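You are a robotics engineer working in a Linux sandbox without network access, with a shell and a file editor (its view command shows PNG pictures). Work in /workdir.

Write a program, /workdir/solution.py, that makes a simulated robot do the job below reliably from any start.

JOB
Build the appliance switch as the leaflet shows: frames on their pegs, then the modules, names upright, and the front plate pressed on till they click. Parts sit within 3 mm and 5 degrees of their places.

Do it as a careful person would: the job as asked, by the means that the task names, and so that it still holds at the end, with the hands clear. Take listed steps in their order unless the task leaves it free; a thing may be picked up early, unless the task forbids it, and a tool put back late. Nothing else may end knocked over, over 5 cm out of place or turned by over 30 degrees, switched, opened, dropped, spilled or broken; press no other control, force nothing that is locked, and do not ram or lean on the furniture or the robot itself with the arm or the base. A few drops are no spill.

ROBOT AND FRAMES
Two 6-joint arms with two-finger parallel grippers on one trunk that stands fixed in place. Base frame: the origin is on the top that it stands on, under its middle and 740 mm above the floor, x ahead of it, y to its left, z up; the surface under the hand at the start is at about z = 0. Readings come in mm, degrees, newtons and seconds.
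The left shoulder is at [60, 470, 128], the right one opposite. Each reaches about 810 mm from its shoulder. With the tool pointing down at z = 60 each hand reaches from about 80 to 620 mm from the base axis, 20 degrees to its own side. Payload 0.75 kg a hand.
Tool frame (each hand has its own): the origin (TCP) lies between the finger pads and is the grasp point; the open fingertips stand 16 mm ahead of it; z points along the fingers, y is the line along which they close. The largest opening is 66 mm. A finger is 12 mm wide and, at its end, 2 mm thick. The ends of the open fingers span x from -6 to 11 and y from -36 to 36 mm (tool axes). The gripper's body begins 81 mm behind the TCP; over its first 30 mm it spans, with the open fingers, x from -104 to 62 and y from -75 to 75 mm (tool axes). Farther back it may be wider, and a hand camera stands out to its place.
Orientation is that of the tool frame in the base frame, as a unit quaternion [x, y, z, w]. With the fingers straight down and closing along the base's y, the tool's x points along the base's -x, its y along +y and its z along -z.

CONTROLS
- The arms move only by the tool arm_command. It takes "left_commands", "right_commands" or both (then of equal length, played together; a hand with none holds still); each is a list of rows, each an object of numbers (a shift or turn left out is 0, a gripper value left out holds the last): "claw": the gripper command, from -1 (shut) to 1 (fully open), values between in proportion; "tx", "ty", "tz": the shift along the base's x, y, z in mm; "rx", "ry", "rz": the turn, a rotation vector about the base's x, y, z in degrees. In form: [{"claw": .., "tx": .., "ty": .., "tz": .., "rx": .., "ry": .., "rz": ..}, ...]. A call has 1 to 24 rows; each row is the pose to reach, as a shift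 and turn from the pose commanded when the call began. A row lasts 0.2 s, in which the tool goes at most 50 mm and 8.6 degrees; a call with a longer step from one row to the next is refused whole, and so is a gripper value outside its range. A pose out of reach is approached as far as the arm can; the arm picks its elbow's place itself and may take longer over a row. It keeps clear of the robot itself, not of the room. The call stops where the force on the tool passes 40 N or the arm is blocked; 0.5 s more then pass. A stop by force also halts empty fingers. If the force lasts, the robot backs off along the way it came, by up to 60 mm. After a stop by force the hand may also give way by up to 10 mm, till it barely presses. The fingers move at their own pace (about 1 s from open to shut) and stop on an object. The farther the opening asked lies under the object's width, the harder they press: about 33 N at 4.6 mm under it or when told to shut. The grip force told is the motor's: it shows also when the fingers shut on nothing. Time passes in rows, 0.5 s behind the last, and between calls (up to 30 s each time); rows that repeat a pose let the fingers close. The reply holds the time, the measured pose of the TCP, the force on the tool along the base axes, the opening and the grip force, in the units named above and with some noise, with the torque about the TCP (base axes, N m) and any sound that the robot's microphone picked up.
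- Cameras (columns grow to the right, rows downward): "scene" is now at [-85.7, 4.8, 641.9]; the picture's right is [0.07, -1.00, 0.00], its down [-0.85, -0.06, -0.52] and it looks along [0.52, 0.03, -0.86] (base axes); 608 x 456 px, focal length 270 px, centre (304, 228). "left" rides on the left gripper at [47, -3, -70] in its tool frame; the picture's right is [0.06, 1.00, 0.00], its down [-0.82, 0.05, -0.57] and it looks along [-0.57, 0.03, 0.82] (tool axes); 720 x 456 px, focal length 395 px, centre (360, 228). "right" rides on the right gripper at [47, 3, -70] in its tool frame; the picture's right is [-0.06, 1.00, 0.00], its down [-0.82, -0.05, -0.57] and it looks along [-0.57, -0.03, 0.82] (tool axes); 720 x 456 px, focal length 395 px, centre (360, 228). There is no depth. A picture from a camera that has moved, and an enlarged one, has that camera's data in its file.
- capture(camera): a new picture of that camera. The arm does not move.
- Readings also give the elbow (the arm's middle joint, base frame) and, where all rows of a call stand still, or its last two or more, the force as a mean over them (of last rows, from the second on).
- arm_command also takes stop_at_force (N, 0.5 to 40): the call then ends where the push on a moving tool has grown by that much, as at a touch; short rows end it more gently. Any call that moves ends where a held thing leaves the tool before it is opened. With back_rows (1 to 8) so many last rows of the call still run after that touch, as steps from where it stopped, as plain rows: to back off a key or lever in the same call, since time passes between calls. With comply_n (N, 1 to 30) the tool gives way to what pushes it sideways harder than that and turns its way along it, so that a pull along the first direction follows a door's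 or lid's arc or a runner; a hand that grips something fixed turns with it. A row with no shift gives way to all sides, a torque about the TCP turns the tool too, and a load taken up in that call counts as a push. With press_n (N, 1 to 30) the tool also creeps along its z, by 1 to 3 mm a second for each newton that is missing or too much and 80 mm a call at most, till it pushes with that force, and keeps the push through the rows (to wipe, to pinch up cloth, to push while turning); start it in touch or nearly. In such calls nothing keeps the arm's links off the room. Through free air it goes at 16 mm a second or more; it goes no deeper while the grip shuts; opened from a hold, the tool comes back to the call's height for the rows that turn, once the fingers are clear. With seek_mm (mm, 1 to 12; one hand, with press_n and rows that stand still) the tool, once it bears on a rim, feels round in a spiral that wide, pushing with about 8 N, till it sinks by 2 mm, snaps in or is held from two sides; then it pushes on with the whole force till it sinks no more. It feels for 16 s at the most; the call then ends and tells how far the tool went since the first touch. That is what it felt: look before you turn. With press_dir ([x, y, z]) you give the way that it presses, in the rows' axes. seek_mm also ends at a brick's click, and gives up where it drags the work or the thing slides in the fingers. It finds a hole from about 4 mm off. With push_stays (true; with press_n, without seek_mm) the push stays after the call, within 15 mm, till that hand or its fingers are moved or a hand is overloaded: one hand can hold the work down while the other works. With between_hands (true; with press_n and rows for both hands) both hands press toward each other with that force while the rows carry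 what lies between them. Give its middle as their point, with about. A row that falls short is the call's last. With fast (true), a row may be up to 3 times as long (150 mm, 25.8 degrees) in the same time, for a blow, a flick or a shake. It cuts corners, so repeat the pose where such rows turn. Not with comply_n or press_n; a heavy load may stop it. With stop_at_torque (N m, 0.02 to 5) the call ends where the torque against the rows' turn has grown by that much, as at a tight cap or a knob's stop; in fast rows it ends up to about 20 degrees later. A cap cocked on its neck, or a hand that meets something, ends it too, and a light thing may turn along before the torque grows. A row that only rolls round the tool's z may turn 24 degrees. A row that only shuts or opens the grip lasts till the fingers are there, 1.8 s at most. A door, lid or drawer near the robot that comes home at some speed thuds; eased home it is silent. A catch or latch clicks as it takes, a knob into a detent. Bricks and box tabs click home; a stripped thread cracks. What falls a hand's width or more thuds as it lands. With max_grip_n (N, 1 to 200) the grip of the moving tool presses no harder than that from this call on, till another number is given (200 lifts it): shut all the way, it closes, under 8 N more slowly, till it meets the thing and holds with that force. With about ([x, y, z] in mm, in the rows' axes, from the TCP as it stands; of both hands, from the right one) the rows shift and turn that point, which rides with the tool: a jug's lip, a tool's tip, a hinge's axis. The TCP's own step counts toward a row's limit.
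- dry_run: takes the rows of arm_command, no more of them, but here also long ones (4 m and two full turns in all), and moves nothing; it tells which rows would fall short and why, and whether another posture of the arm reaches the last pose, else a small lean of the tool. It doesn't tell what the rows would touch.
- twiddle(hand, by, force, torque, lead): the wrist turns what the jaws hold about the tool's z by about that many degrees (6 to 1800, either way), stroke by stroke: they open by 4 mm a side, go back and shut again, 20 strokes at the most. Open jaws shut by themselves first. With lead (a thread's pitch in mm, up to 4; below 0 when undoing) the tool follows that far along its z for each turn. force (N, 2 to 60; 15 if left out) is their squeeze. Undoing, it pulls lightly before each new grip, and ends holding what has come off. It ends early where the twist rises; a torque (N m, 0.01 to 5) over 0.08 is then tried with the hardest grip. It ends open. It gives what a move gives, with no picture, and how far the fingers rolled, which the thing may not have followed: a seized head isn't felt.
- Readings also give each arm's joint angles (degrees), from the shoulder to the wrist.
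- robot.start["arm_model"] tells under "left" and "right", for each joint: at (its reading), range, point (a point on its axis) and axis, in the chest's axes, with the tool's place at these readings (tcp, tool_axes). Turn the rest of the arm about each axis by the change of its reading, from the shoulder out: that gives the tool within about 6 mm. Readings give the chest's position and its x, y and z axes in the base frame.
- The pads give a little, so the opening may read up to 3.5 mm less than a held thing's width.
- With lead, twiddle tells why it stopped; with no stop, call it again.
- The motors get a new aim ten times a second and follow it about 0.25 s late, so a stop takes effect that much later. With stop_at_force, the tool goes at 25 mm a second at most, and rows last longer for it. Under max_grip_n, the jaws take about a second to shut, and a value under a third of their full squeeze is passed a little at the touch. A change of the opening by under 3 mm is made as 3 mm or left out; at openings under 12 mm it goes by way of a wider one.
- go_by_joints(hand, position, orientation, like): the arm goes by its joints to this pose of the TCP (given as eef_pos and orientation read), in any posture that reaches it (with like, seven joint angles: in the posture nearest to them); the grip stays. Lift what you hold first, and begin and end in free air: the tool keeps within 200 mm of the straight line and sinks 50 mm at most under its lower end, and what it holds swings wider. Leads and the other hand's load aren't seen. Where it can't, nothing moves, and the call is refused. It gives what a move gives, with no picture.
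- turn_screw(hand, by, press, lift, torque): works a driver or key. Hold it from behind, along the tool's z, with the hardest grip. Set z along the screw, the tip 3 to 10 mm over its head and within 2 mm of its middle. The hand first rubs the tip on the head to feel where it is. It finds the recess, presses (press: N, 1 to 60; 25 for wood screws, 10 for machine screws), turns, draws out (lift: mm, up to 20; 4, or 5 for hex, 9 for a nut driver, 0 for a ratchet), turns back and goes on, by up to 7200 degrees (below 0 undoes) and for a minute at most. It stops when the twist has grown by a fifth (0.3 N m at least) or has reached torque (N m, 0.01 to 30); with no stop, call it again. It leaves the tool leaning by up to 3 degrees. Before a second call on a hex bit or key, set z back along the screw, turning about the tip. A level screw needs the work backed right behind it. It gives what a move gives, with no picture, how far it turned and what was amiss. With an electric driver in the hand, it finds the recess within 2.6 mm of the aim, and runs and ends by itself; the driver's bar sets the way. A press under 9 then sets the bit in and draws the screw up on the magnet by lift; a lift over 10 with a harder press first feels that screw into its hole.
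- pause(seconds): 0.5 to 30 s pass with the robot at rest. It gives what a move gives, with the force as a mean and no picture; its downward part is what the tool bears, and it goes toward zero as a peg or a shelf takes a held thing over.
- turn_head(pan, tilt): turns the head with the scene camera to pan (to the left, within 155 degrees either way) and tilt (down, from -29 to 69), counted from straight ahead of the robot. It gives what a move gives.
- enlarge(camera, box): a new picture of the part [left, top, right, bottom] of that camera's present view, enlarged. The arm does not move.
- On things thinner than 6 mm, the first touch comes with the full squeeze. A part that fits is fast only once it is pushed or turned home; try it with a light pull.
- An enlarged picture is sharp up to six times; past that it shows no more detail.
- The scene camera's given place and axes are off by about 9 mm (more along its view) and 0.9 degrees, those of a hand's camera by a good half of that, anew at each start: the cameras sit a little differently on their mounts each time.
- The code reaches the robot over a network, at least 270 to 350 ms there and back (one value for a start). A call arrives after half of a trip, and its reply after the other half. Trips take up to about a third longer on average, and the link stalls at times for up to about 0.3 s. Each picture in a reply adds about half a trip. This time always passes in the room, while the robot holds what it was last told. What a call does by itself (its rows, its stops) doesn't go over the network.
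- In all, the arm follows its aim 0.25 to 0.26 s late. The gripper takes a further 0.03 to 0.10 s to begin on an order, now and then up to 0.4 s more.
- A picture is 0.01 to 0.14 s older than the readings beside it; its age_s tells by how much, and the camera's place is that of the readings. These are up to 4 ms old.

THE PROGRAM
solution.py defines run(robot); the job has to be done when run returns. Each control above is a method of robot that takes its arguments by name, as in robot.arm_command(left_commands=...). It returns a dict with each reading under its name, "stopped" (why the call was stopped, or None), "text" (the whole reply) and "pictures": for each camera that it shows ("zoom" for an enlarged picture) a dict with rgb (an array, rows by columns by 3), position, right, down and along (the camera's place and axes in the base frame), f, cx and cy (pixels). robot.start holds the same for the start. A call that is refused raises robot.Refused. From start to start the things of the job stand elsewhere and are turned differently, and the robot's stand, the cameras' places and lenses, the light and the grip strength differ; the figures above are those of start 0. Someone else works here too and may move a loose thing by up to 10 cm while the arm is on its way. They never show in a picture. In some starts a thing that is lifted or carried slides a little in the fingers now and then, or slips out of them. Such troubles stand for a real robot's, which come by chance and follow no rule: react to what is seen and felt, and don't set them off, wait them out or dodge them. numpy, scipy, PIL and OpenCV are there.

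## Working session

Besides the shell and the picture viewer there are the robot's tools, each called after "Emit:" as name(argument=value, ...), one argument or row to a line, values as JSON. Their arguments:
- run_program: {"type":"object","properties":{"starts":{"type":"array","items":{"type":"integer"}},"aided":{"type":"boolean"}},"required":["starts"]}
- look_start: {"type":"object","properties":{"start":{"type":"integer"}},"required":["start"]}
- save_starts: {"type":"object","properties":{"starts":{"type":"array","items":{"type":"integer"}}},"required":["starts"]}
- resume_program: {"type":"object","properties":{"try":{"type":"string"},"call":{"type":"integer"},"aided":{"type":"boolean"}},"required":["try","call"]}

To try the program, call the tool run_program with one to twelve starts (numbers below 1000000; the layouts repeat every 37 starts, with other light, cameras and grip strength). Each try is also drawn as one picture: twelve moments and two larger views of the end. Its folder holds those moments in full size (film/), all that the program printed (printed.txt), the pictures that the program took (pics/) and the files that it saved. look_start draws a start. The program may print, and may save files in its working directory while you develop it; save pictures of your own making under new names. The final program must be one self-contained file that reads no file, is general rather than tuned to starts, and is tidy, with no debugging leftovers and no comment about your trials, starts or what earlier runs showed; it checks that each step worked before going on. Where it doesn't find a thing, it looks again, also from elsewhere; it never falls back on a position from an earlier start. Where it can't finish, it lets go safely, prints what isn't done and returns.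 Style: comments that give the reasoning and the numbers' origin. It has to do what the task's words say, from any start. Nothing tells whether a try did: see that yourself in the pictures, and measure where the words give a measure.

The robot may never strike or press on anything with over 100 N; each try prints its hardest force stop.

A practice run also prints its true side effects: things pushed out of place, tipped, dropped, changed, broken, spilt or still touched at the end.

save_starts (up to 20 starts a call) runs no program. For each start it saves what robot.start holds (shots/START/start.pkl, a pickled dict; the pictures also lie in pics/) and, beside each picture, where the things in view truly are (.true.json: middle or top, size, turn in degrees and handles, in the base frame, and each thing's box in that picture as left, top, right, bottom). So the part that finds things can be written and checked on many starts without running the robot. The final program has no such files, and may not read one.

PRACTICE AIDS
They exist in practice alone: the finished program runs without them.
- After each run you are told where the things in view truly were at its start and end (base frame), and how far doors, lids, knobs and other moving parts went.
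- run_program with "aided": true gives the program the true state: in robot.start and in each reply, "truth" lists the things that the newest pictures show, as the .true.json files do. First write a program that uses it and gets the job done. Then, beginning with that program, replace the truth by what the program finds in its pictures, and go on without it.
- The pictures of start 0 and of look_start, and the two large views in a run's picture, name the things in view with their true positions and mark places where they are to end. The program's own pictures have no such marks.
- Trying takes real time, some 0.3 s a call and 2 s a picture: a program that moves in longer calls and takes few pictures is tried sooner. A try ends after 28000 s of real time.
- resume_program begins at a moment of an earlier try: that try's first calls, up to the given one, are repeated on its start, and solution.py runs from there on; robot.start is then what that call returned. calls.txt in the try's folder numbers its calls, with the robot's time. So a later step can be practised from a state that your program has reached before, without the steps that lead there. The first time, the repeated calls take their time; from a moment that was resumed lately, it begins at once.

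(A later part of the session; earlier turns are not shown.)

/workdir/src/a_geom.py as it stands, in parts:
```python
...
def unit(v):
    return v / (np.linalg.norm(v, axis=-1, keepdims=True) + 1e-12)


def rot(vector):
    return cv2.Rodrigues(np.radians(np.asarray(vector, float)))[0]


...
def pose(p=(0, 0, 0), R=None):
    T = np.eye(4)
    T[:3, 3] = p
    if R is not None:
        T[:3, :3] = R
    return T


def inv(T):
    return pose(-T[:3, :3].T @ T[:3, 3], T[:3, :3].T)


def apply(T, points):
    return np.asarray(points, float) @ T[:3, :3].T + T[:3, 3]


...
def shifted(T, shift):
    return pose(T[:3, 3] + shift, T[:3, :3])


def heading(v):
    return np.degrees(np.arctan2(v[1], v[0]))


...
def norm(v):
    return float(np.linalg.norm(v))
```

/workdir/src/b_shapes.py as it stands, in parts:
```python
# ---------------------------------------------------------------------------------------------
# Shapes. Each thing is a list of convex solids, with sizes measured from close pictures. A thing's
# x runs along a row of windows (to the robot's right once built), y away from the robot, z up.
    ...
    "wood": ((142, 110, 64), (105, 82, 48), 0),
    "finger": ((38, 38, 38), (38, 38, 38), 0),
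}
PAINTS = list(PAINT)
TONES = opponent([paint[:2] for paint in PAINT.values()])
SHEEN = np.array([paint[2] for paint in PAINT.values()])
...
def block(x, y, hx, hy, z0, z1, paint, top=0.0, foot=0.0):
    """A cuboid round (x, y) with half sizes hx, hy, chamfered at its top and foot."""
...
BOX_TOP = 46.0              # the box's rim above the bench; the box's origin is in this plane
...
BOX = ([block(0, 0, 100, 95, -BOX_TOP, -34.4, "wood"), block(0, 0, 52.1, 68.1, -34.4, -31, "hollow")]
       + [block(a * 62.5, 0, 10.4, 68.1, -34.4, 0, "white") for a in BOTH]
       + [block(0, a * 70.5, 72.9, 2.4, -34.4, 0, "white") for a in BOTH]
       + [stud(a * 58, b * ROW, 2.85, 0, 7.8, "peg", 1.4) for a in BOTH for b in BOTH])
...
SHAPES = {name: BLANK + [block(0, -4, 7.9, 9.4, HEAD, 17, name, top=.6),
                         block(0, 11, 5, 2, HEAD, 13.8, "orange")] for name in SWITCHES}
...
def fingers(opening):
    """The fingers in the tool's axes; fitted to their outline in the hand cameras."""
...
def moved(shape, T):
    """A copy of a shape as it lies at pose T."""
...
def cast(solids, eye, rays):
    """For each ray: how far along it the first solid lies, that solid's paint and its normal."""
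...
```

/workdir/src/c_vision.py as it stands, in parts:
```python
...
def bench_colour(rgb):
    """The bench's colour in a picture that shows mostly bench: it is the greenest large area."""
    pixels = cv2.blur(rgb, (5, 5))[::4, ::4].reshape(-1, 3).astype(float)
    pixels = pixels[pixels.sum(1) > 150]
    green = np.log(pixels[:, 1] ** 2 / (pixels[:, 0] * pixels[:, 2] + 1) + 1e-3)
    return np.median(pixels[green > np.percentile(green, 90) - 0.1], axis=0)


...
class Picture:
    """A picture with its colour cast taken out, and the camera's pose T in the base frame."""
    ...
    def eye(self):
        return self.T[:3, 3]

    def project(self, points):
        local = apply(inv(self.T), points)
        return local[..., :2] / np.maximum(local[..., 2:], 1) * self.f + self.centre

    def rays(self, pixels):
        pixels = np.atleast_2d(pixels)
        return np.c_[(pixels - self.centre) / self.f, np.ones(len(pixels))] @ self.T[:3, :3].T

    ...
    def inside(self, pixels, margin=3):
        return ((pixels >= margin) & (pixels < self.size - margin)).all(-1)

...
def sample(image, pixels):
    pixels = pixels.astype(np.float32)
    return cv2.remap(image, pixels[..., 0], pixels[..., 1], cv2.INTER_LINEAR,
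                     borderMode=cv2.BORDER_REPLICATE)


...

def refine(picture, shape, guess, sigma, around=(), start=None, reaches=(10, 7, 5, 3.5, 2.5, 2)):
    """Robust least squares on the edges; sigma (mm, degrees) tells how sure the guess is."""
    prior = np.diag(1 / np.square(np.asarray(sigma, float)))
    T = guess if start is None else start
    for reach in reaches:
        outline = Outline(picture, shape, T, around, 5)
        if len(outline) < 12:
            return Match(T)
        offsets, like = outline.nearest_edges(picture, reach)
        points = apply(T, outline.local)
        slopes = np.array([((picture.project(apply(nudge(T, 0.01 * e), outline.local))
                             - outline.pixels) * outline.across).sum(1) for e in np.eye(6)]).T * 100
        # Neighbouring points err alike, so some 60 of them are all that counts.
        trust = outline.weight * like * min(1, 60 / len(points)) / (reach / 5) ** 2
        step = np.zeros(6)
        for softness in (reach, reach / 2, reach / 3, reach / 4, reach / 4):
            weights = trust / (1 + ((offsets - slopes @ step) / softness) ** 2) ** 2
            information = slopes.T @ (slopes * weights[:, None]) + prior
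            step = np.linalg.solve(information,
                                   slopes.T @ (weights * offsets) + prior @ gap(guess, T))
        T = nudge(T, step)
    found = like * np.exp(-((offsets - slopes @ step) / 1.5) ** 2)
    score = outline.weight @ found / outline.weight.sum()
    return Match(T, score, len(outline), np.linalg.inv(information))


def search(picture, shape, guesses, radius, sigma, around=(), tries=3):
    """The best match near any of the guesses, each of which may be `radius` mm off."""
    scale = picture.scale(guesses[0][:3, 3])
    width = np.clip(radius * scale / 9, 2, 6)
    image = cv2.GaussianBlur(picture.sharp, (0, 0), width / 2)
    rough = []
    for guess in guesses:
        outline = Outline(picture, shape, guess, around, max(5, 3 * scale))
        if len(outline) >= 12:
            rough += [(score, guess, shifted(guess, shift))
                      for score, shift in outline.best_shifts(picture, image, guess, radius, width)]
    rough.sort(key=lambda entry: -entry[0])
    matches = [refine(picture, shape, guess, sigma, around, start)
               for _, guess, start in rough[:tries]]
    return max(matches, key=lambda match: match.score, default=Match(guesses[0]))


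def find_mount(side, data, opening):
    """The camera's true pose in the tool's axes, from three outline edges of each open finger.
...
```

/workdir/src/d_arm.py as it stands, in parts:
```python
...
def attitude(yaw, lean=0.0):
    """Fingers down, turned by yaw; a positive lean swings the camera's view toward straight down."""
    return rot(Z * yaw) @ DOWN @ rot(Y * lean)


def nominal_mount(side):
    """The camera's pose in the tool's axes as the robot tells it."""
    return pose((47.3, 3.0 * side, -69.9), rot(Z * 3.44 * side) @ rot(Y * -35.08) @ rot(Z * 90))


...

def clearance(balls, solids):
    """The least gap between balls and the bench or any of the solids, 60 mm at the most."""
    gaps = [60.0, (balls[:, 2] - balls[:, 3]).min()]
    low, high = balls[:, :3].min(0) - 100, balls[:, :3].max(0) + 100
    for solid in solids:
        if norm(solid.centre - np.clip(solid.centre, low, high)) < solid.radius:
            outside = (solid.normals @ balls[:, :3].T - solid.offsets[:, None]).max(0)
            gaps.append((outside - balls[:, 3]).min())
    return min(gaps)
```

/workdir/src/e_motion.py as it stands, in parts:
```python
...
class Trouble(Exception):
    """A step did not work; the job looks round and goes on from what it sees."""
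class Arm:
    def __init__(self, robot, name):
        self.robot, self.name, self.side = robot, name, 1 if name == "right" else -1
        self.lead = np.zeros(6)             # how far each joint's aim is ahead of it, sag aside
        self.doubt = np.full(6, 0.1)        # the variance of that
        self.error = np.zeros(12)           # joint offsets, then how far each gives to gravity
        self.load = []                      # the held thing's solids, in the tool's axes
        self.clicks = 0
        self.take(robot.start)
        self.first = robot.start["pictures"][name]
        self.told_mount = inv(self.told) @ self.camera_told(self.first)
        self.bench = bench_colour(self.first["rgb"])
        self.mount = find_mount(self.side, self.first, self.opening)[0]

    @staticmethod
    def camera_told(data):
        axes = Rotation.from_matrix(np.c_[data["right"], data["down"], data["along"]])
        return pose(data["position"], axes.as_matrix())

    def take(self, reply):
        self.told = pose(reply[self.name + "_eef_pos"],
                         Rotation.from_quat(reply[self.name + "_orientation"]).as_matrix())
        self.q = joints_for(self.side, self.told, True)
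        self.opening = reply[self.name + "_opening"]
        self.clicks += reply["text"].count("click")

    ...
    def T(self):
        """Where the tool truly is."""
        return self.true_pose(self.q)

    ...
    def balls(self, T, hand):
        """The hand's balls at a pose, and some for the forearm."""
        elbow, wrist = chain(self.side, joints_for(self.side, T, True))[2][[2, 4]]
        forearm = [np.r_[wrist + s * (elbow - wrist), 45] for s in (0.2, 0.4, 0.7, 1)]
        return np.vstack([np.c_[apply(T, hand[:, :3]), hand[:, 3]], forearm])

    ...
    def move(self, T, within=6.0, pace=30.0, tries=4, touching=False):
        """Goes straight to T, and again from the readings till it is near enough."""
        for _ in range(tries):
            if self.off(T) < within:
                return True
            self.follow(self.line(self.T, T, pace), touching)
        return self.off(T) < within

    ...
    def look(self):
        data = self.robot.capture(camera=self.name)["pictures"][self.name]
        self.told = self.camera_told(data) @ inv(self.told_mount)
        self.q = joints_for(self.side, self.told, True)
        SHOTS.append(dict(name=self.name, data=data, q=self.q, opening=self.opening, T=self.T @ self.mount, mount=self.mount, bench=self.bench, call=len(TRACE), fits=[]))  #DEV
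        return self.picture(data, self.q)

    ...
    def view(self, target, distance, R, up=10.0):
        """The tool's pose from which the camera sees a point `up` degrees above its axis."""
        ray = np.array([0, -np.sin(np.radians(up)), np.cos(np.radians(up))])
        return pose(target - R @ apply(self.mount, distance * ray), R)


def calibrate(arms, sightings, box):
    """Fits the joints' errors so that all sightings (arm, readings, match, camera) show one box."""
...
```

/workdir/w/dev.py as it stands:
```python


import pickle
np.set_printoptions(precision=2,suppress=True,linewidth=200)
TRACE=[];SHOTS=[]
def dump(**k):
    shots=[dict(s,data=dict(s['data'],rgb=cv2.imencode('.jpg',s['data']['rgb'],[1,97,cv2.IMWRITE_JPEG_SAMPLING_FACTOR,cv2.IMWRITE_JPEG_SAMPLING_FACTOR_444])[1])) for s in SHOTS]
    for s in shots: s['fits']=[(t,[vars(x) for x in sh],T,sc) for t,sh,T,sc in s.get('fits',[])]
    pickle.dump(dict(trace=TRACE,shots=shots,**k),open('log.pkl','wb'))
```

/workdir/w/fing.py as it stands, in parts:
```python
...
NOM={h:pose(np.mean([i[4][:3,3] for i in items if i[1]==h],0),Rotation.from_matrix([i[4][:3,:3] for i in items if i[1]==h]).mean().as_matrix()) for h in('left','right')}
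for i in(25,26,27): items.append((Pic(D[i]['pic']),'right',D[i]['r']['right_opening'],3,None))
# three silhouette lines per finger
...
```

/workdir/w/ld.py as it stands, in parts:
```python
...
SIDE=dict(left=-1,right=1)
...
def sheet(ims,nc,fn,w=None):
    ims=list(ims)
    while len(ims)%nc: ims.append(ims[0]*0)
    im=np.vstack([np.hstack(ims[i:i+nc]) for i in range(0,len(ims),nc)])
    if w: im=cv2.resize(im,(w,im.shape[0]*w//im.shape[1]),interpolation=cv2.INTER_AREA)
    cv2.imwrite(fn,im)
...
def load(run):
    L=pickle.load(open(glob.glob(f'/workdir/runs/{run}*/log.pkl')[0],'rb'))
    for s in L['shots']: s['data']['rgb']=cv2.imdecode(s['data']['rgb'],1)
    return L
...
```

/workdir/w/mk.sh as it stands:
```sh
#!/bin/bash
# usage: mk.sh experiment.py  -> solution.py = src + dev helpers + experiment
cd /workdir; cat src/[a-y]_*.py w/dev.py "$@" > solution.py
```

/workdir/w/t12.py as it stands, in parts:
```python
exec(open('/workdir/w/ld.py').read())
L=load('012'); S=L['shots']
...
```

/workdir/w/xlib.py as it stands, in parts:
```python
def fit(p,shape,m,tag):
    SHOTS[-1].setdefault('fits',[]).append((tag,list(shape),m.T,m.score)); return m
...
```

View /workdir/w/a.png

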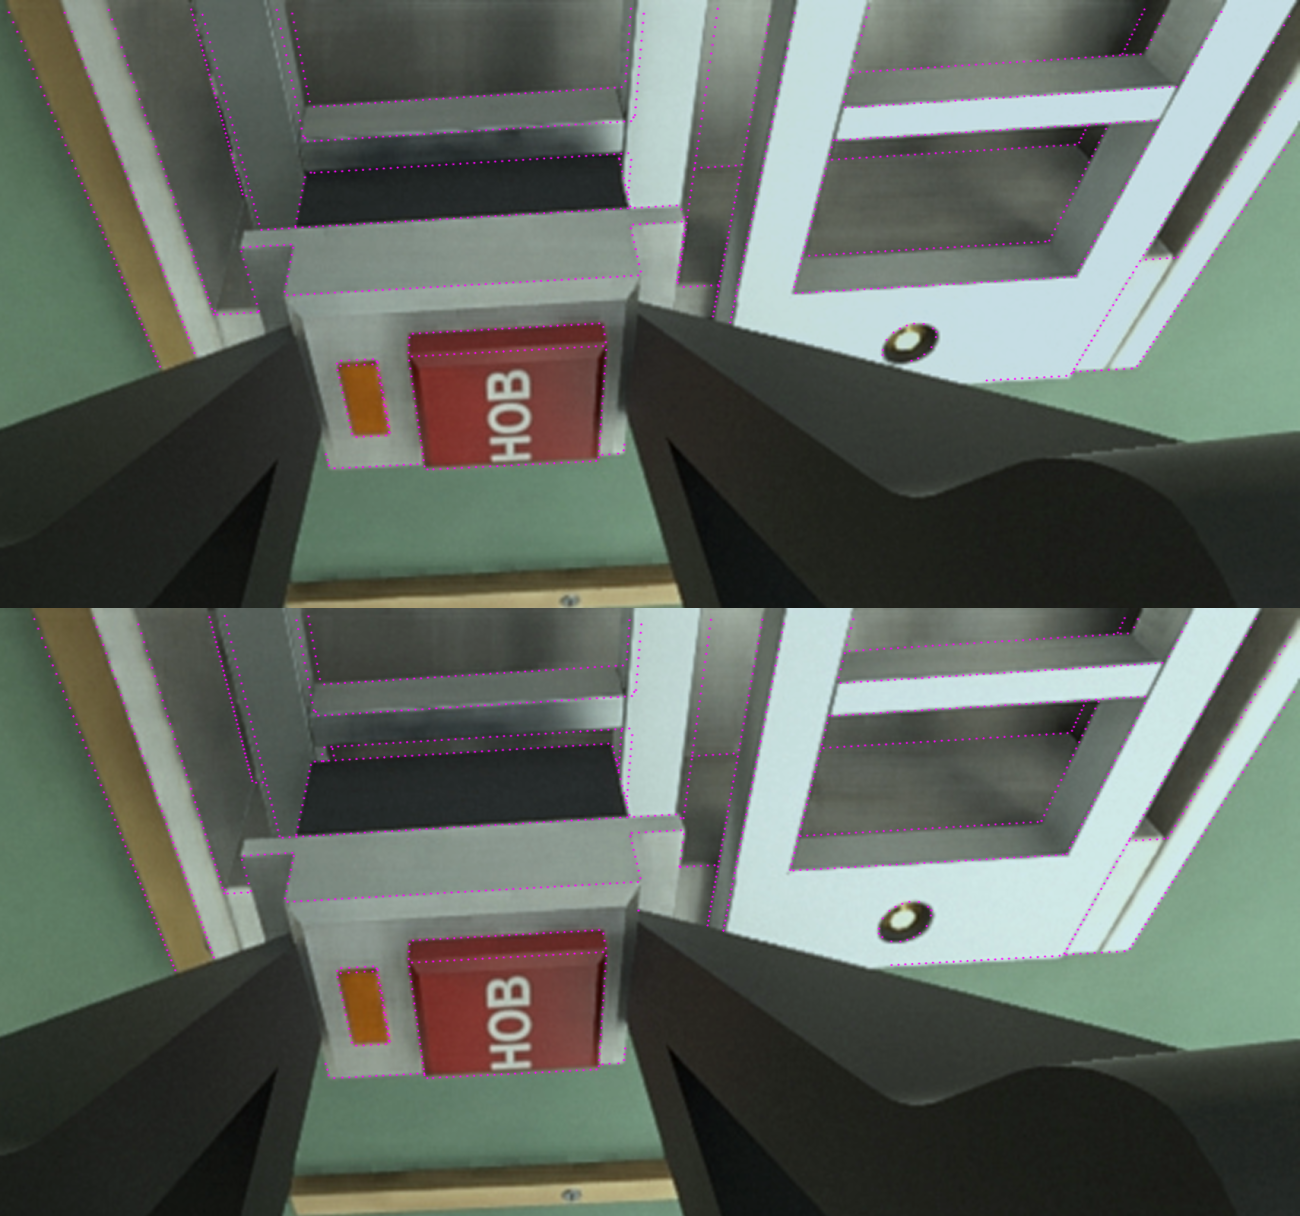

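```bash
cd /workdir && cat > w/t13.py <<'E'
exec(open('/workdir/w/ld.py').read())
ims=[]
for s in (1,5,9,14,22,30):
    st=pickle.load(open(f'/workdir/shots/{s}/start.pkl','rb'))
    for h in ('left','right'):
        d=st['pictures'][h]; p=Picture(d,Arm.camera_told(d),bench_colour(d['rgb']))
        im=np.clip(p.rgb[...,::-1],0,255).astype('u1').copy(); cv2.putText(im,f'{s} {h} {np.round(st[h+"_eef_pos"])}',(4,440),0,0.8,(0,255,255),2); ims.append(im)
sheet(ims,3,'w/a.png',1800)
P=[]
for s in range(37):
    st=pickle.load(open(f'/workdir/shots/{s}/start.pkl','rb')); P.append(np.r_[st['left_eef_pos'],st['right_eef_pos'],st['left_opening'],st['right_opening']])
P=np.array(P); print(P.min(0),P.max(0))
print(json.load(open(glob.glob('/workdir/shots/5/pics/*scene*.true.json')[0])))
E
python w/t13.py | cut -c1-2500; ls shots/5 shots/5/pics; python - <<'E'
import pickle
st=pickle.load(open('/workdir/shots/5/start.pkl','rb')); print(st.keys())
E
```

```text
[ 265.5    3.9  215.2  270.6 -441.7  227.7   65.9   65.9] [394.7 470.  284.4 398.1 -55.9 350.   66.1  66.1]
{'time_s': 0.0, 'things': [{'name': 'grid frame', 'centre': [211.0, 198.0, 12.0], 'size': [132.0, 52.0, 8.0], 'yaw': -91.0, 'tilt': 0, 'foot_top_z': [8.0, 16.0], 'box': [192, 224, 253, 254]}, {'name': 'grid frame', 'centre': [295.0, 215.0, 12.0], 'size': [132.0, 52.0, 8.0], 'yaw': -90.0, 'tilt': 0, 'foot_top_z': [8.0, 16.0], 'box': [207, 197, 264, 229]}, {'name': 'red switch module', 'centre': [274.0, -302.0, 20.0], 'size': [24.0, 45.0, 39.0], 'yaw': -79.0, 'tilt': 0, 'foot_top_z': [0.0, 39.0], 'box': [433, 277, 448, 301]}, {'name': 'fuse module', 'centre': [186.0, -169.0, 18.0], 'size': [24.0, 45.0, 37.0], 'yaw': -71.0, 'tilt': 0, 'foot_top_z': [0.0, 37.0], 'box': [360, 285, 373, 308]}, {'name': 'black switch module',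 'centre': [297.0, -184.0, 20.0], 'size': [24.0, 45.0, 39.0], 'yaw': -73.0, 'tilt': 0, 'foot_top_z': [0.0, 39.0], 'box': [385, 253, 398, 275]}, {'name': 'fuse module', 'centre': [89.0, -98.0, 18.0], 'size': [24.0, 45.0, 37.0], 'yaw': -104.0, 'tilt': 0, 'foot_top_z': [0.0, 37.0], 'box': [304, 304, 328, 330]}, {'name': 'blue switch module', 'centre': [374.0, -349.0, 20.0], 'size': [24.0, 45.0, 39.0], 'yaw': -57.0, 'tilt': 0, 'foot_top_z': [0.0, 39.0], 'box': [466, 254, 483, 276]}, {'name': 'fuse module', 'centre': [207.0, -264.0, 12.0], 'size': [24.0, 45.0, 37.0], 'yaw': 77.0, 'tilt': 84, 'foot_top_z': [-2.0, 26.0], 'box': [401, 295, 423, 318]}, {'name': 'green switch module', 'centre': [281.0, -232.0, 20.0], 'size': [24.0, 45.0, 39.0], 'yaw': -90.0, 'tilt': 0, 'foot_top_z': [0.0, 39.0], 'box': [401, 264, 419, 288]}, {'name': 'fuse module', 'centre': [99.0, -305.0, 18.0], 'size': [24.0, 45.0, 37.0], 'yaw': -54.0, 'tilt': 0, 'foot_top_z': [0.0, 37.0], 'box': [406, 338, 425, 364]}, {'name': 'brass front plate', 'centre': [307.0, 397.0, 8.0], 'size': [146.0, 146.0, 15.0], 'yaw': 23.0, 'tilt': 0, 'foot_top_z': [0.0, 15.0], 'box': [139, 168, 209, 212]}, {'name': 'grid switch leaflet', 'centre': [467.0, -77.0, 133.0], 'size': [420.0, 193.0, 265.0], 'yaw': -97.0, 'tilt': 0, 'foot_top_z': [0.0, 265.0], 'box': [281, 88, 473, 267]}]}
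shots/5:
pics
start.pkl

shots/5/pics:
000_left.json
000_left.png
000_left.true.json
000_right.json
000_right.png
000_right.true.json
000_scene.json
000_scene.png
000_scene.true.json
dict_keys(['stopped', 'text', 't', 'left_eef_pos', 'left_orientation', 'left_wrist_force', 'left_wrist_torque', 'left_opening', 'left_grasp_force', 'left_joint angles', 'left_elbow', 'right_eef_pos', 'right_orientation', 'right_wrist_force', 'right_wrist_torque', 'right_opening', 'right_grasp_force', 'right_joint angles', 'right_elbow', 'chest position', 'chest axes', 'pictures', 'arm_model'])
```

View /workdir/w/a.png

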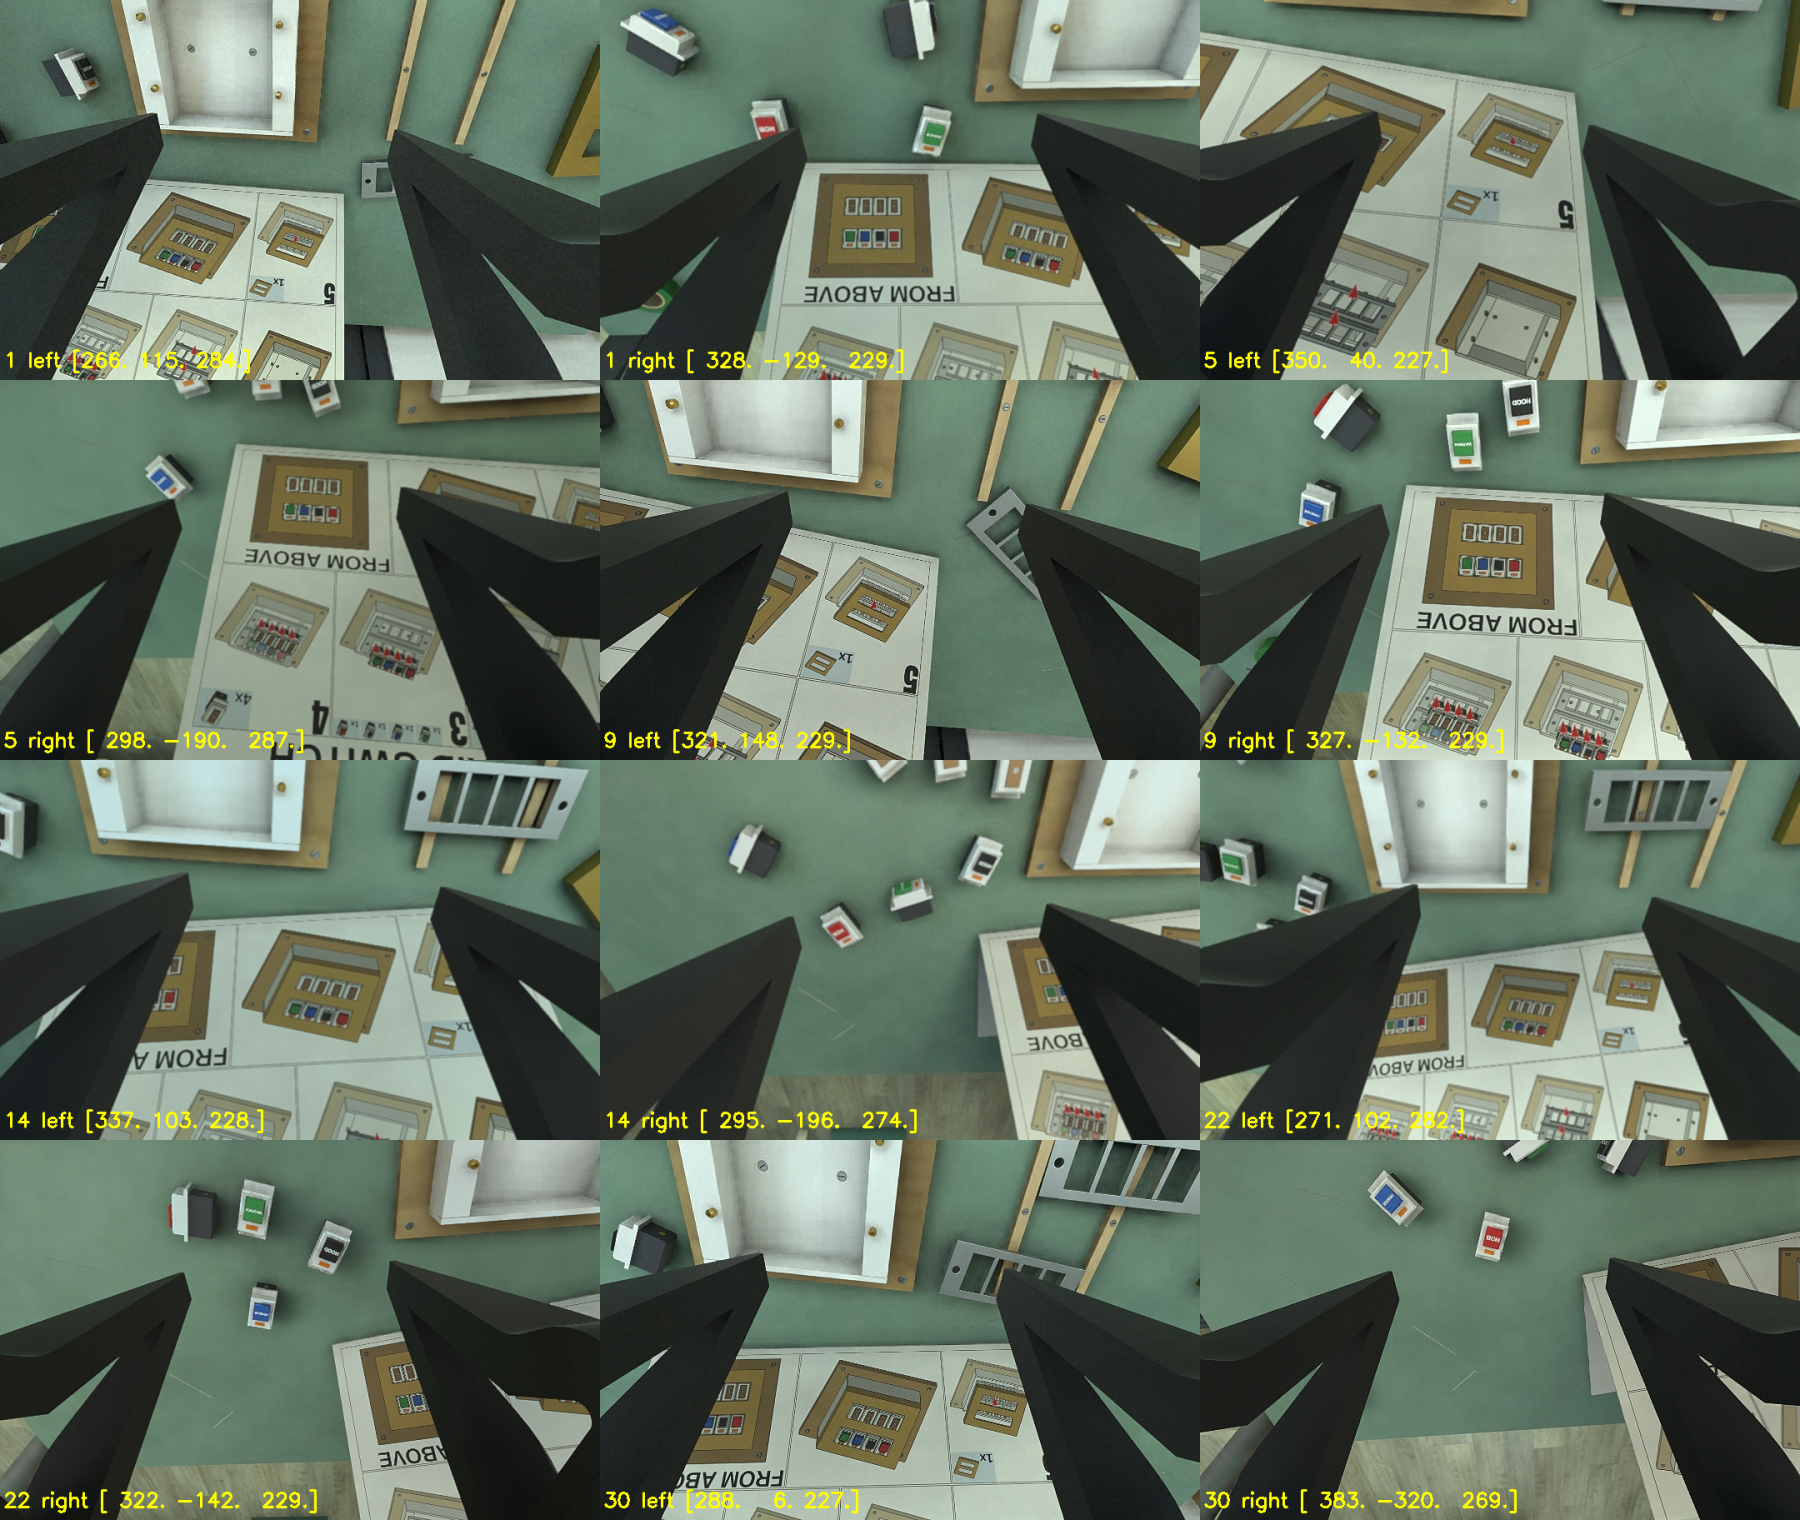

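```bash
cd /workdir && python - <<'E'
s=open('src/b_shapes.py').read()
s=s.replace('''    "finger": (''','''    "card": ((185, 188, 172), (185, 188, 172), 0.1),
    "finger": (''')
open('src/b_shapes.py','w').write(s)
s=open('src/c_vision.py').read()
s=s.replace('''def refine(picture, shape, guess, sigma, around=(), start=None, reaches=(10, 7, 5, 3.5, 2.5, 2)):
    """Robust least squares on the edges; sigma (mm, degrees) tells how sure the guess is."""
    prior = np.diag(1 / np.square(np.asarray(sigma, float)))
''','''def belief(sigma, axes=np.eye(3)):
    """The weight of a guess that is good to sigma (mm, degrees) along and about these axes."""
    both = np.kron(np.eye(2), axes)
    return both @ np.diag(1 / np.square(np.asarray(sigma, float))) @ both.T


def refine(picture, shape, guess, prior, around=(), start=None, reaches=(10, 7, 5, 3.5, 2.5, 2)):
    """Robust least squares on the edges, held near the guess by the weight `prior`."""
''')
s=s.replace("def search(picture, shape, guesses, radius, sigma, around=(), tries=3):","def search(picture, shape, guesses, radius, prior, around=(), tries=3):")
s=s.replace("refine(picture, shape, guess, sigma, around, start)","refine(picture, shape, guess, prior, around, start)")
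open('src/c_vision.py','w').write(s)
E
cat > src/c_wfind.py <<'E'


# ---------------------------------------------------------------------------------------------
# Finding. Pictures are laid over one another in a bird's-eye map of the bench. Where the colours
# in it suit a thing's plan view, that thing's edges are looked for.
# ---------------------------------------------------------------------------------------------

CELL = 4.0
GRID = np.stack(np.meshgrid(np.arange(-20, 700, CELL), np.arange(-640, 680, CELL), indexing="ij"), -1)

# Plan views as rings: paint, height, outer half sizes, inner half sizes, shift along y.
PLANS = {
    "box": [("white", BOX_TOP, (73, 73), (50, 50), 0), ("wood", 11, (100, 95), (78, 78), 0),
            ("bench", 0, (125, 120), (105, 100), 0)],
    "leaflet": [("card", 0, (210, 10), (0, 0), 12), ("bench", 0, (210, 12), (0, 0), -14),
                ("bench", 0, (245, 10), (215, 10), 6), ("card", 0, (210, 10), (175, 10), 12)],
    "frame": [("steel", 12, (66, 26), (48, 18), 0), ("bench", 12, (84, 44), (72, 32), 0)],
    "plate": [("brass", 15, (73, 73), (51, 48), 0), ("bench", 15, (100, 100), (82, 82), 0)],
    "module": [("white", 28, (14, 14), (0, 0), 0), ("bench", 28, (44, 44), (28, 28), 0)],
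}


def paint_likeness(colours, paint):
    """0 to 1 for how like a paint some colours are: by hue, and loosely by brightness."""
    index = PAINTS.index(paint)
    known = TONES[index, 0]
    bright = colours[..., 0] + 10
    hue = np.linalg.norm(colours[..., 1:] / bright[..., None] - known[1:] / (known[0] + 10), axis=-1)
    shade = np.maximum(np.abs(np.log(bright / (known[0] + 10))) - 0.25 - SHEEN[index], 0)
    return np.exp(-(hue / (0.1 + 0.25 * norm(known[1:]) / known[0] * (paint != "bench"))) ** 4
                  - (shade / 0.25) ** 2)


def birds_eye(pictures, hidden, paint, height):
    """Two maps at a height: how much of a paint was seen, and how much was seen at all."""
    points = np.dstack([GRID, np.full(GRID.shape[:2], float(height))])
    like, seen = np.zeros((2,) + GRID.shape[:2])
    for picture, mask in zip(pictures, hidden):
        pixels = picture.project(points)
        steep = unit(picture.eye - points)[..., 2]
        weight = picture.inside(pixels) * (1 - sample(mask, pixels / 6)) * steep ** 6 * (steep > 0.55)
        like += weight * paint_likeness(sample(picture.sharp, pixels), paint)
        seen += weight
    return like / (seen + 0.02), seen / (seen + 0.02)


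def propose(pictures, kind, yaws, known=(), count=1):
    """The likeliest places (score, pose on the bench) for a kind; known solids are masked out."""
    hidden = []
    for picture in pictures:
        pixels = np.stack(np.meshgrid(*(np.arange(0, n + 6, 6.0) for n in picture.size)), -1)
        depth = cast(picture.blockers + list(known), picture.eye, picture.rays(pixels.reshape(-1, 2)))[0]
        hidden.append(cv2.dilate(np.float32(depth < 1e4).reshape(pixels.shape[:2]), np.ones((3, 3))))
    scores = np.ones((len(yaws),) + GRID.shape[:2])
    for paint, height, outer, inner, shift in PLANS[kind]:
        like, seen = birds_eye(pictures, hidden, paint, height)
        half = int((norm(outer) + abs(shift)) / CELL) + 1
        offsets = np.stack(np.mgrid[-half:half + 1, -half:half + 1], -1) * CELL
        for score, yaw in zip(scores, yaws):
            local = np.abs(offsets @ rot(Z * yaw)[:2, :2] - (0, shift))
            ring = 1.0 * ((local < outer).all(-1) & ~(local < inner).all(-1))
            right, shown = (cv2.filter2D(layer, -1, ring / ring.sum(), borderType=cv2.BORDER_CONSTANT)
                            for layer in (like, seen))
            # What no picture shows counts as 0.3: it speaks neither for a place nor much against.
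            score *= np.maximum(right + 0.3 * (1 - shown), 0) ** (1 / len(PLANS[kind]))
    best, places = scores.max(0), []
    for _ in range(count):
        i = np.unravel_index(best.argmax(), best.shape)
        places.append((best[i], pose((*GRID[i], 0), rot(Z * yaws[scores[:, i[0], i[1]].argmax()]))))
        best[np.linalg.norm(GRID - GRID[i], axis=-1) < 32] = 0
    return places
E
cat > w/t14.py <<'E'
exec(open('/workdir/w/ld.py').read())
for s in range(0,37,2):
    st=pickle.load(open(f'/workdir/shots/{s}/start.pkl','rb')); ps=[]
    for h in ('left','right'):
        d=st['pictures'][h]; T=Arm.camera_told(d); ps.append(Picture(d,T,bench_colour(d['rgb']),moved(fingers(66),T@inv(nominal_mount(SIDE[h])))))
    tr=[t for f in glob.glob(f'/workdir/shots/{s}/pics/*.true.json') for t in json.load(open(f))['things'] if 'leaflet' in t['name']][0]
    t0=time.time(); b=propose(ps[:1],'box',np.arange(-130,-49,8),count=2); t1=time.time()
    l=propose(ps,'leaflet',np.arange(-120,-59,3))[0]
    m=search(ps[0],BOX,[shifted(b[0][1],Z*46)],20,belief((20,20,15,5,5,5)))
    print(s,'box',round(b[0][0],2),b[0][1][:2,3],heading(b[0][1][:3,0]).round(),'fit',round(m.score,2),m.points,'leaf',round(l[0],2),apply(l[1],(0,96,0))[:2],heading(l[1][:3,0]).round(),tr['centre'][:2],tr['yaw'],round(t1-t0,2))
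E
python w/t14.py
```

```text
0 box 0.41 [292. -56.] -90.0 fit 0.81 385 leaf 0.7 [593.9   23.96] -78.0 [587.0, 53.0] -79.0 0.27
2 box 0.42 [288.  40.] -90.0 fit 0.77 345 leaf 0.78 [530.82  15.02] -81.0 [529.0, 12.0] -86.0 0.25
4 box 0.37 [252. 108.] -90.0 fit 0.26 85 leaf 0.8 [500.  40.] -90.0 [496.0, 35.0] -85.0 0.25
6 box 0.44 [232. -16.] -90.0 fit 0.8 343 leaf 0.7 [508.73  48.85] -75.0 [513.0, 51.0] -74.0 0.31
8 box 0.38 [288.  60.] -90.0 fit 0.76 345 leaf 0.58 [560.73   7.15] -105.0 [598.0, 118.0] -92.0 0.38
10 box 0.41 [276. -40.] -98.0 fit 0.81 445 leaf 0.63 [520. -80.] -90.0 [531.0, 15.0] -84.0 0.4
12 box 0.4 [296.  92.] -90.0 fit 0.67 296 leaf 0.87 [516. 204.] -90.0 [515.0, 197.0] -91.0 0.41
14 box 0.37 [300.  32.] -90.0 fit 0.74 372 leaf 0.65 [543.47 110.03] -84.0 [531.0, 122.0] -83.0 0.42
16 box 0.46 [312. -24.] -90.0 fit 0.76 357 leaf 0.61 [587.47  49.97] -96.0 [568.0, 53.0] -95.0 0.42
18 box 0.48 [280. -64.] -90.0 fit 0.82 392 leaf 0.81 [ 519.87 -138.98] -87.0 [516.0, -124.0] -86.0 0.44
20 box 0.44 [292. -72.] -90.0 fit 0.71 337 leaf 0.65 [568. -84.] -90.0 [582.0, -75.0] -85.0 0.39
22 box 0.47 [288.  64.] -90.0 fit 0.83 425 leaf 0.66 [566.82  99.02] -81.0 [568.0, 102.0] -80.0 0.37
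24 box 0.46 [316.  40.] -90.0 fit 0.74 403 leaf 0.64 [563.47 137.97] -96.0 [546.0, 138.0] -98.0 0.38
26 box 0.47 [304. -52.] -90.0 fit 0.76 398 leaf 0.7 [567.3  -85.67] -108.0 [560.0, -95.0] -103.0 0.28
28 box 0.37 [244. -20.] -90.0 fit 0.16 72 leaf 0.88 [504. -28.] -90.0 [504.0, -22.0] -87.0 0.29
30 box 0.44 [288. -64.] -98.0 fit 0.77 396 leaf 0.63 [567.47 -25.97] -84.0 [558.0, -7.0] -82.0 0.3
32 box 0.45 [288.  68.] -82.0 fit 0.74 362 leaf 0.79 [502.82 195.02] -81.0 [518.0, 184.0] -86.0 0.36
34 box 0.37 [232.  52.] -90.0 fit 0.29 64 leaf 0.75 [515.87 -13.02] -93.0 [519.0, -43.0] -97.0 0.4
36 box 0.46 [248.  -4.] -90.0 fit 0.81 345 leaf 0.66 [550.82  23.02] -81.0 [527.0, 101.0] -81.0 0.4
```

```bash
cd /workdir && python - <<'E'
s=open('src/d_arm.py').read()
old=s[s.index("def clearance"):]
new='''def clearance(balls, solids):
    """The least gap between balls and any of the solids, 60 mm at the most."""
    gaps = [60.0]
    low, high = balls[:, :3].min(0) - 100, balls[:, :3].max(0) + 100
    for solid in solids:
        if norm(solid.centre - np.clip(solid.centre, low, high)) < solid.radius:
            outside = (solid.normals @ balls[:, :3].T - solid.offsets[:, None]).max(0)
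            gaps.append((outside - balls[:, 3]).min())
    return min(gaps)
'''
s=s.replace(old,new)
open('src/d_arm.py','w').write(s)

s=open('src/e_motion.py').read()
s=s.replace('''        self.load = []                      # the held thing's solids, in the tool's axes
        self.clicks = 0
        self.take(robot.start)
        self.first = robot.start["pictures"][name]
        self.told_mount = inv(self.told) @ self.camera_told(self.first)
        self.bench = bench_colour(self.first["rgb"])
        self.mount = find_mount(self.side, self.first, self.opening)[0]
''','''        self.clicks = 0
        self.take(robot.start)
        self.shots = [(robot.start["pictures"][name], self.q)]
        self.told_mount = inv(self.told) @ self.camera_told(self.shots[0][0])
        self.learn_camera()

    def learn_camera(self):
        """Colour cast and mount from the pictures so far; in their mean only the fingers are sharp."""
        frames = [data["rgb"] for data, _ in self.shots]
        colours = np.array([bench_colour(rgb) for rgb in frames])
        self.bench = np.median(colours / colours[:, 1:2], axis=0) * np.median(colours[:, 1])
        fits = [find_mount(self.side, dict(self.shots[0][0], rgb=rgb), self.opening)
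                for rgb in [np.mean(frames, axis=0, dtype=np.float32)] + frames[1:]]
        self.mount = max(fits, key=lambda fit: fit[1])[0]
''')
s=s.replace('''        self.clicks += reply["text"].count("click")''','''        self.force = norm(reply[self.name + "_wrist_force"])
        self.clicks += any(sound in str(reply.get("heard")) for sound in ("snap", "click"))''')
s=s.replace('''        SHOTS.append(dict(name''','''        self.shots = self.shots[-5:] + [(data, self.q)]
        SHOTS.append(dict(error=self.error, name''')
open('src/e_motion.py','w').write(s)
E
cat > src/f_scene.py <<'E'


# ---------------------------------------------------------------------------------------------
# The scene: where the box, the leaflet and the loose parts are, and ways round them.
# ---------------------------------------------------------------------------------------------

MAST = [block(-20, 0, 70, 55, 0, 40, "black"), block(-40, 0, 75, 35, 40, 700, "black")]
TABLE = [block(300, 0, 900, 900, -50, 0, "bench")]

# Bench points (x, y) to look at and the hand's lean for each. A view shows a strip 600 mm wide and
# 130 mm deep in front of the fingers, and the hand stays short of and above the leaflet.
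SURVEY = [(x, y, lean) for y in (-250, 130, 420)
          for x, lean in ((110, 10), (230, 10), (350, 0), (470, -15))]


class Part:
    """A loose part at pose T. Its kind is "module" as long as its face can't be seen."""

    def __init__(self, kind, T):
        self.kind, self.T = kind, T

    @property
    def family(self):
        return self.kind if self.kind in ("frame", "plate") else "module"

    @property
    def solids(self):
        return moved(SHAPES[self.kind], self.T)


class Scene:
    def __init__(self, robot):
        self.arms = self.left, self.right = Arm(robot, "left"), Arm(robot, "right")
        self.box = self.leaflet = None
        self.loose = []

    def obstacles(self, but=None):
        solids = list(MAST)
        if self.box is not None:
            solids += moved(BOX, self.box)
        return solids

    def travel(self, arm, T):
        arm.move(T)

    def park(self, arm):
        arm.move(shifted(arm.T, Z * max(0, 170 - arm.T[2, 3])))
        self.travel(arm, pose((230, -430 * arm.side, 230), attitude(0)))

    def use(self, arm):
        """Gets the other arm out of the way."""
        self.park(self.left if arm is self.right else self.right)
        return arm

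    def look_at(self, arm, target, distance, R, up=10.0):
        self.travel(self.use(arm), arm.view(target, distance, R, up))
        return arm.look()

    @staticmethod
    def sight_box(picture):
        T = shifted(propose([picture], "box", np.arange(-130, -49, 8))[0][1], Z * BOX_TOP)
        guesses = [T @ pose(R=rot(Z * turn)) for turn in (-6, 0, 6)]
        match = search(picture, BOX, guesses, 20, belief((20, 20, 15, 5, 5, 5)))
        note("box", BOX, match)  #DEV
        return match if match.score > 0.55 and match.points > 150 else None

    def find_box(self):
        """Finds the box, then looks at it from several sides to learn each arm's errors."""
        for x, y in ((280, 20), (200, 100), (360, 100), (200, -80), (360, -80)):
            match = self.sight_box(self.look_at(self.left, (x, y, 0), 330, attitude(0), 15))
            if match:
                break
        else:
            raise Trouble("the box was not found")
        centre, sightings = match.T, []
        for arm in self.arms:
            seen = []
            for distance, yaw, lean in ((230, 10, -5), (200, 70, -15), (220, 130, -12),
                                        (260, 40, 0), (230, 100, -5), (200, -10, -10)):
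                picture = self.look_at(arm, centre[:3, 3], distance, attitude(yaw * arm.side, lean))
                match = self.sight_box(picture)
                if match:
                    seen.append((arm, arm.q, match, picture.T))
                if len(seen) == 3:
                    break
            else:
                raise Trouble("the %s camera does not make out the box" % arm.name)
            arm.learn_camera()
            sightings += seen
        self.box, worst = calibrate(self.arms, sightings, centre)
        say("box", self.box[:3, 3], heading(self.box[:3, 0]), "worst", worst, self.left.error, self.right.error)  #DEV
E
cat >> w/dev.py <<'E'
def note(tag,shape,m):
    if SHOTS: SHOTS[-1]['fits'].append((tag,list(shape),m.T,m.score))
def say(*a): print(*a)
E
cat >> w/ld.py <<'E'
def note(*a): pass
def say(*a): print(*a)
E
cat > w/x6.py <<'E'
def run(robot):
    try:
        S=Scene(robot); S.find_box()
        for x,y,lean in SURVEY:
            arm=S.right if y<0 else S.left
            S.look_at(arm,(x,y,0),320/np.cos(np.radians(15-lean)),attitude(0,lean),20); print(arm.T[:3,3],arm.q)
        S.park(S.left)
    finally: dump(box=S.box,truth=robot.start.get('truth'))
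E
w/mk.sh w/x6.py
```

```text
(no output)
```

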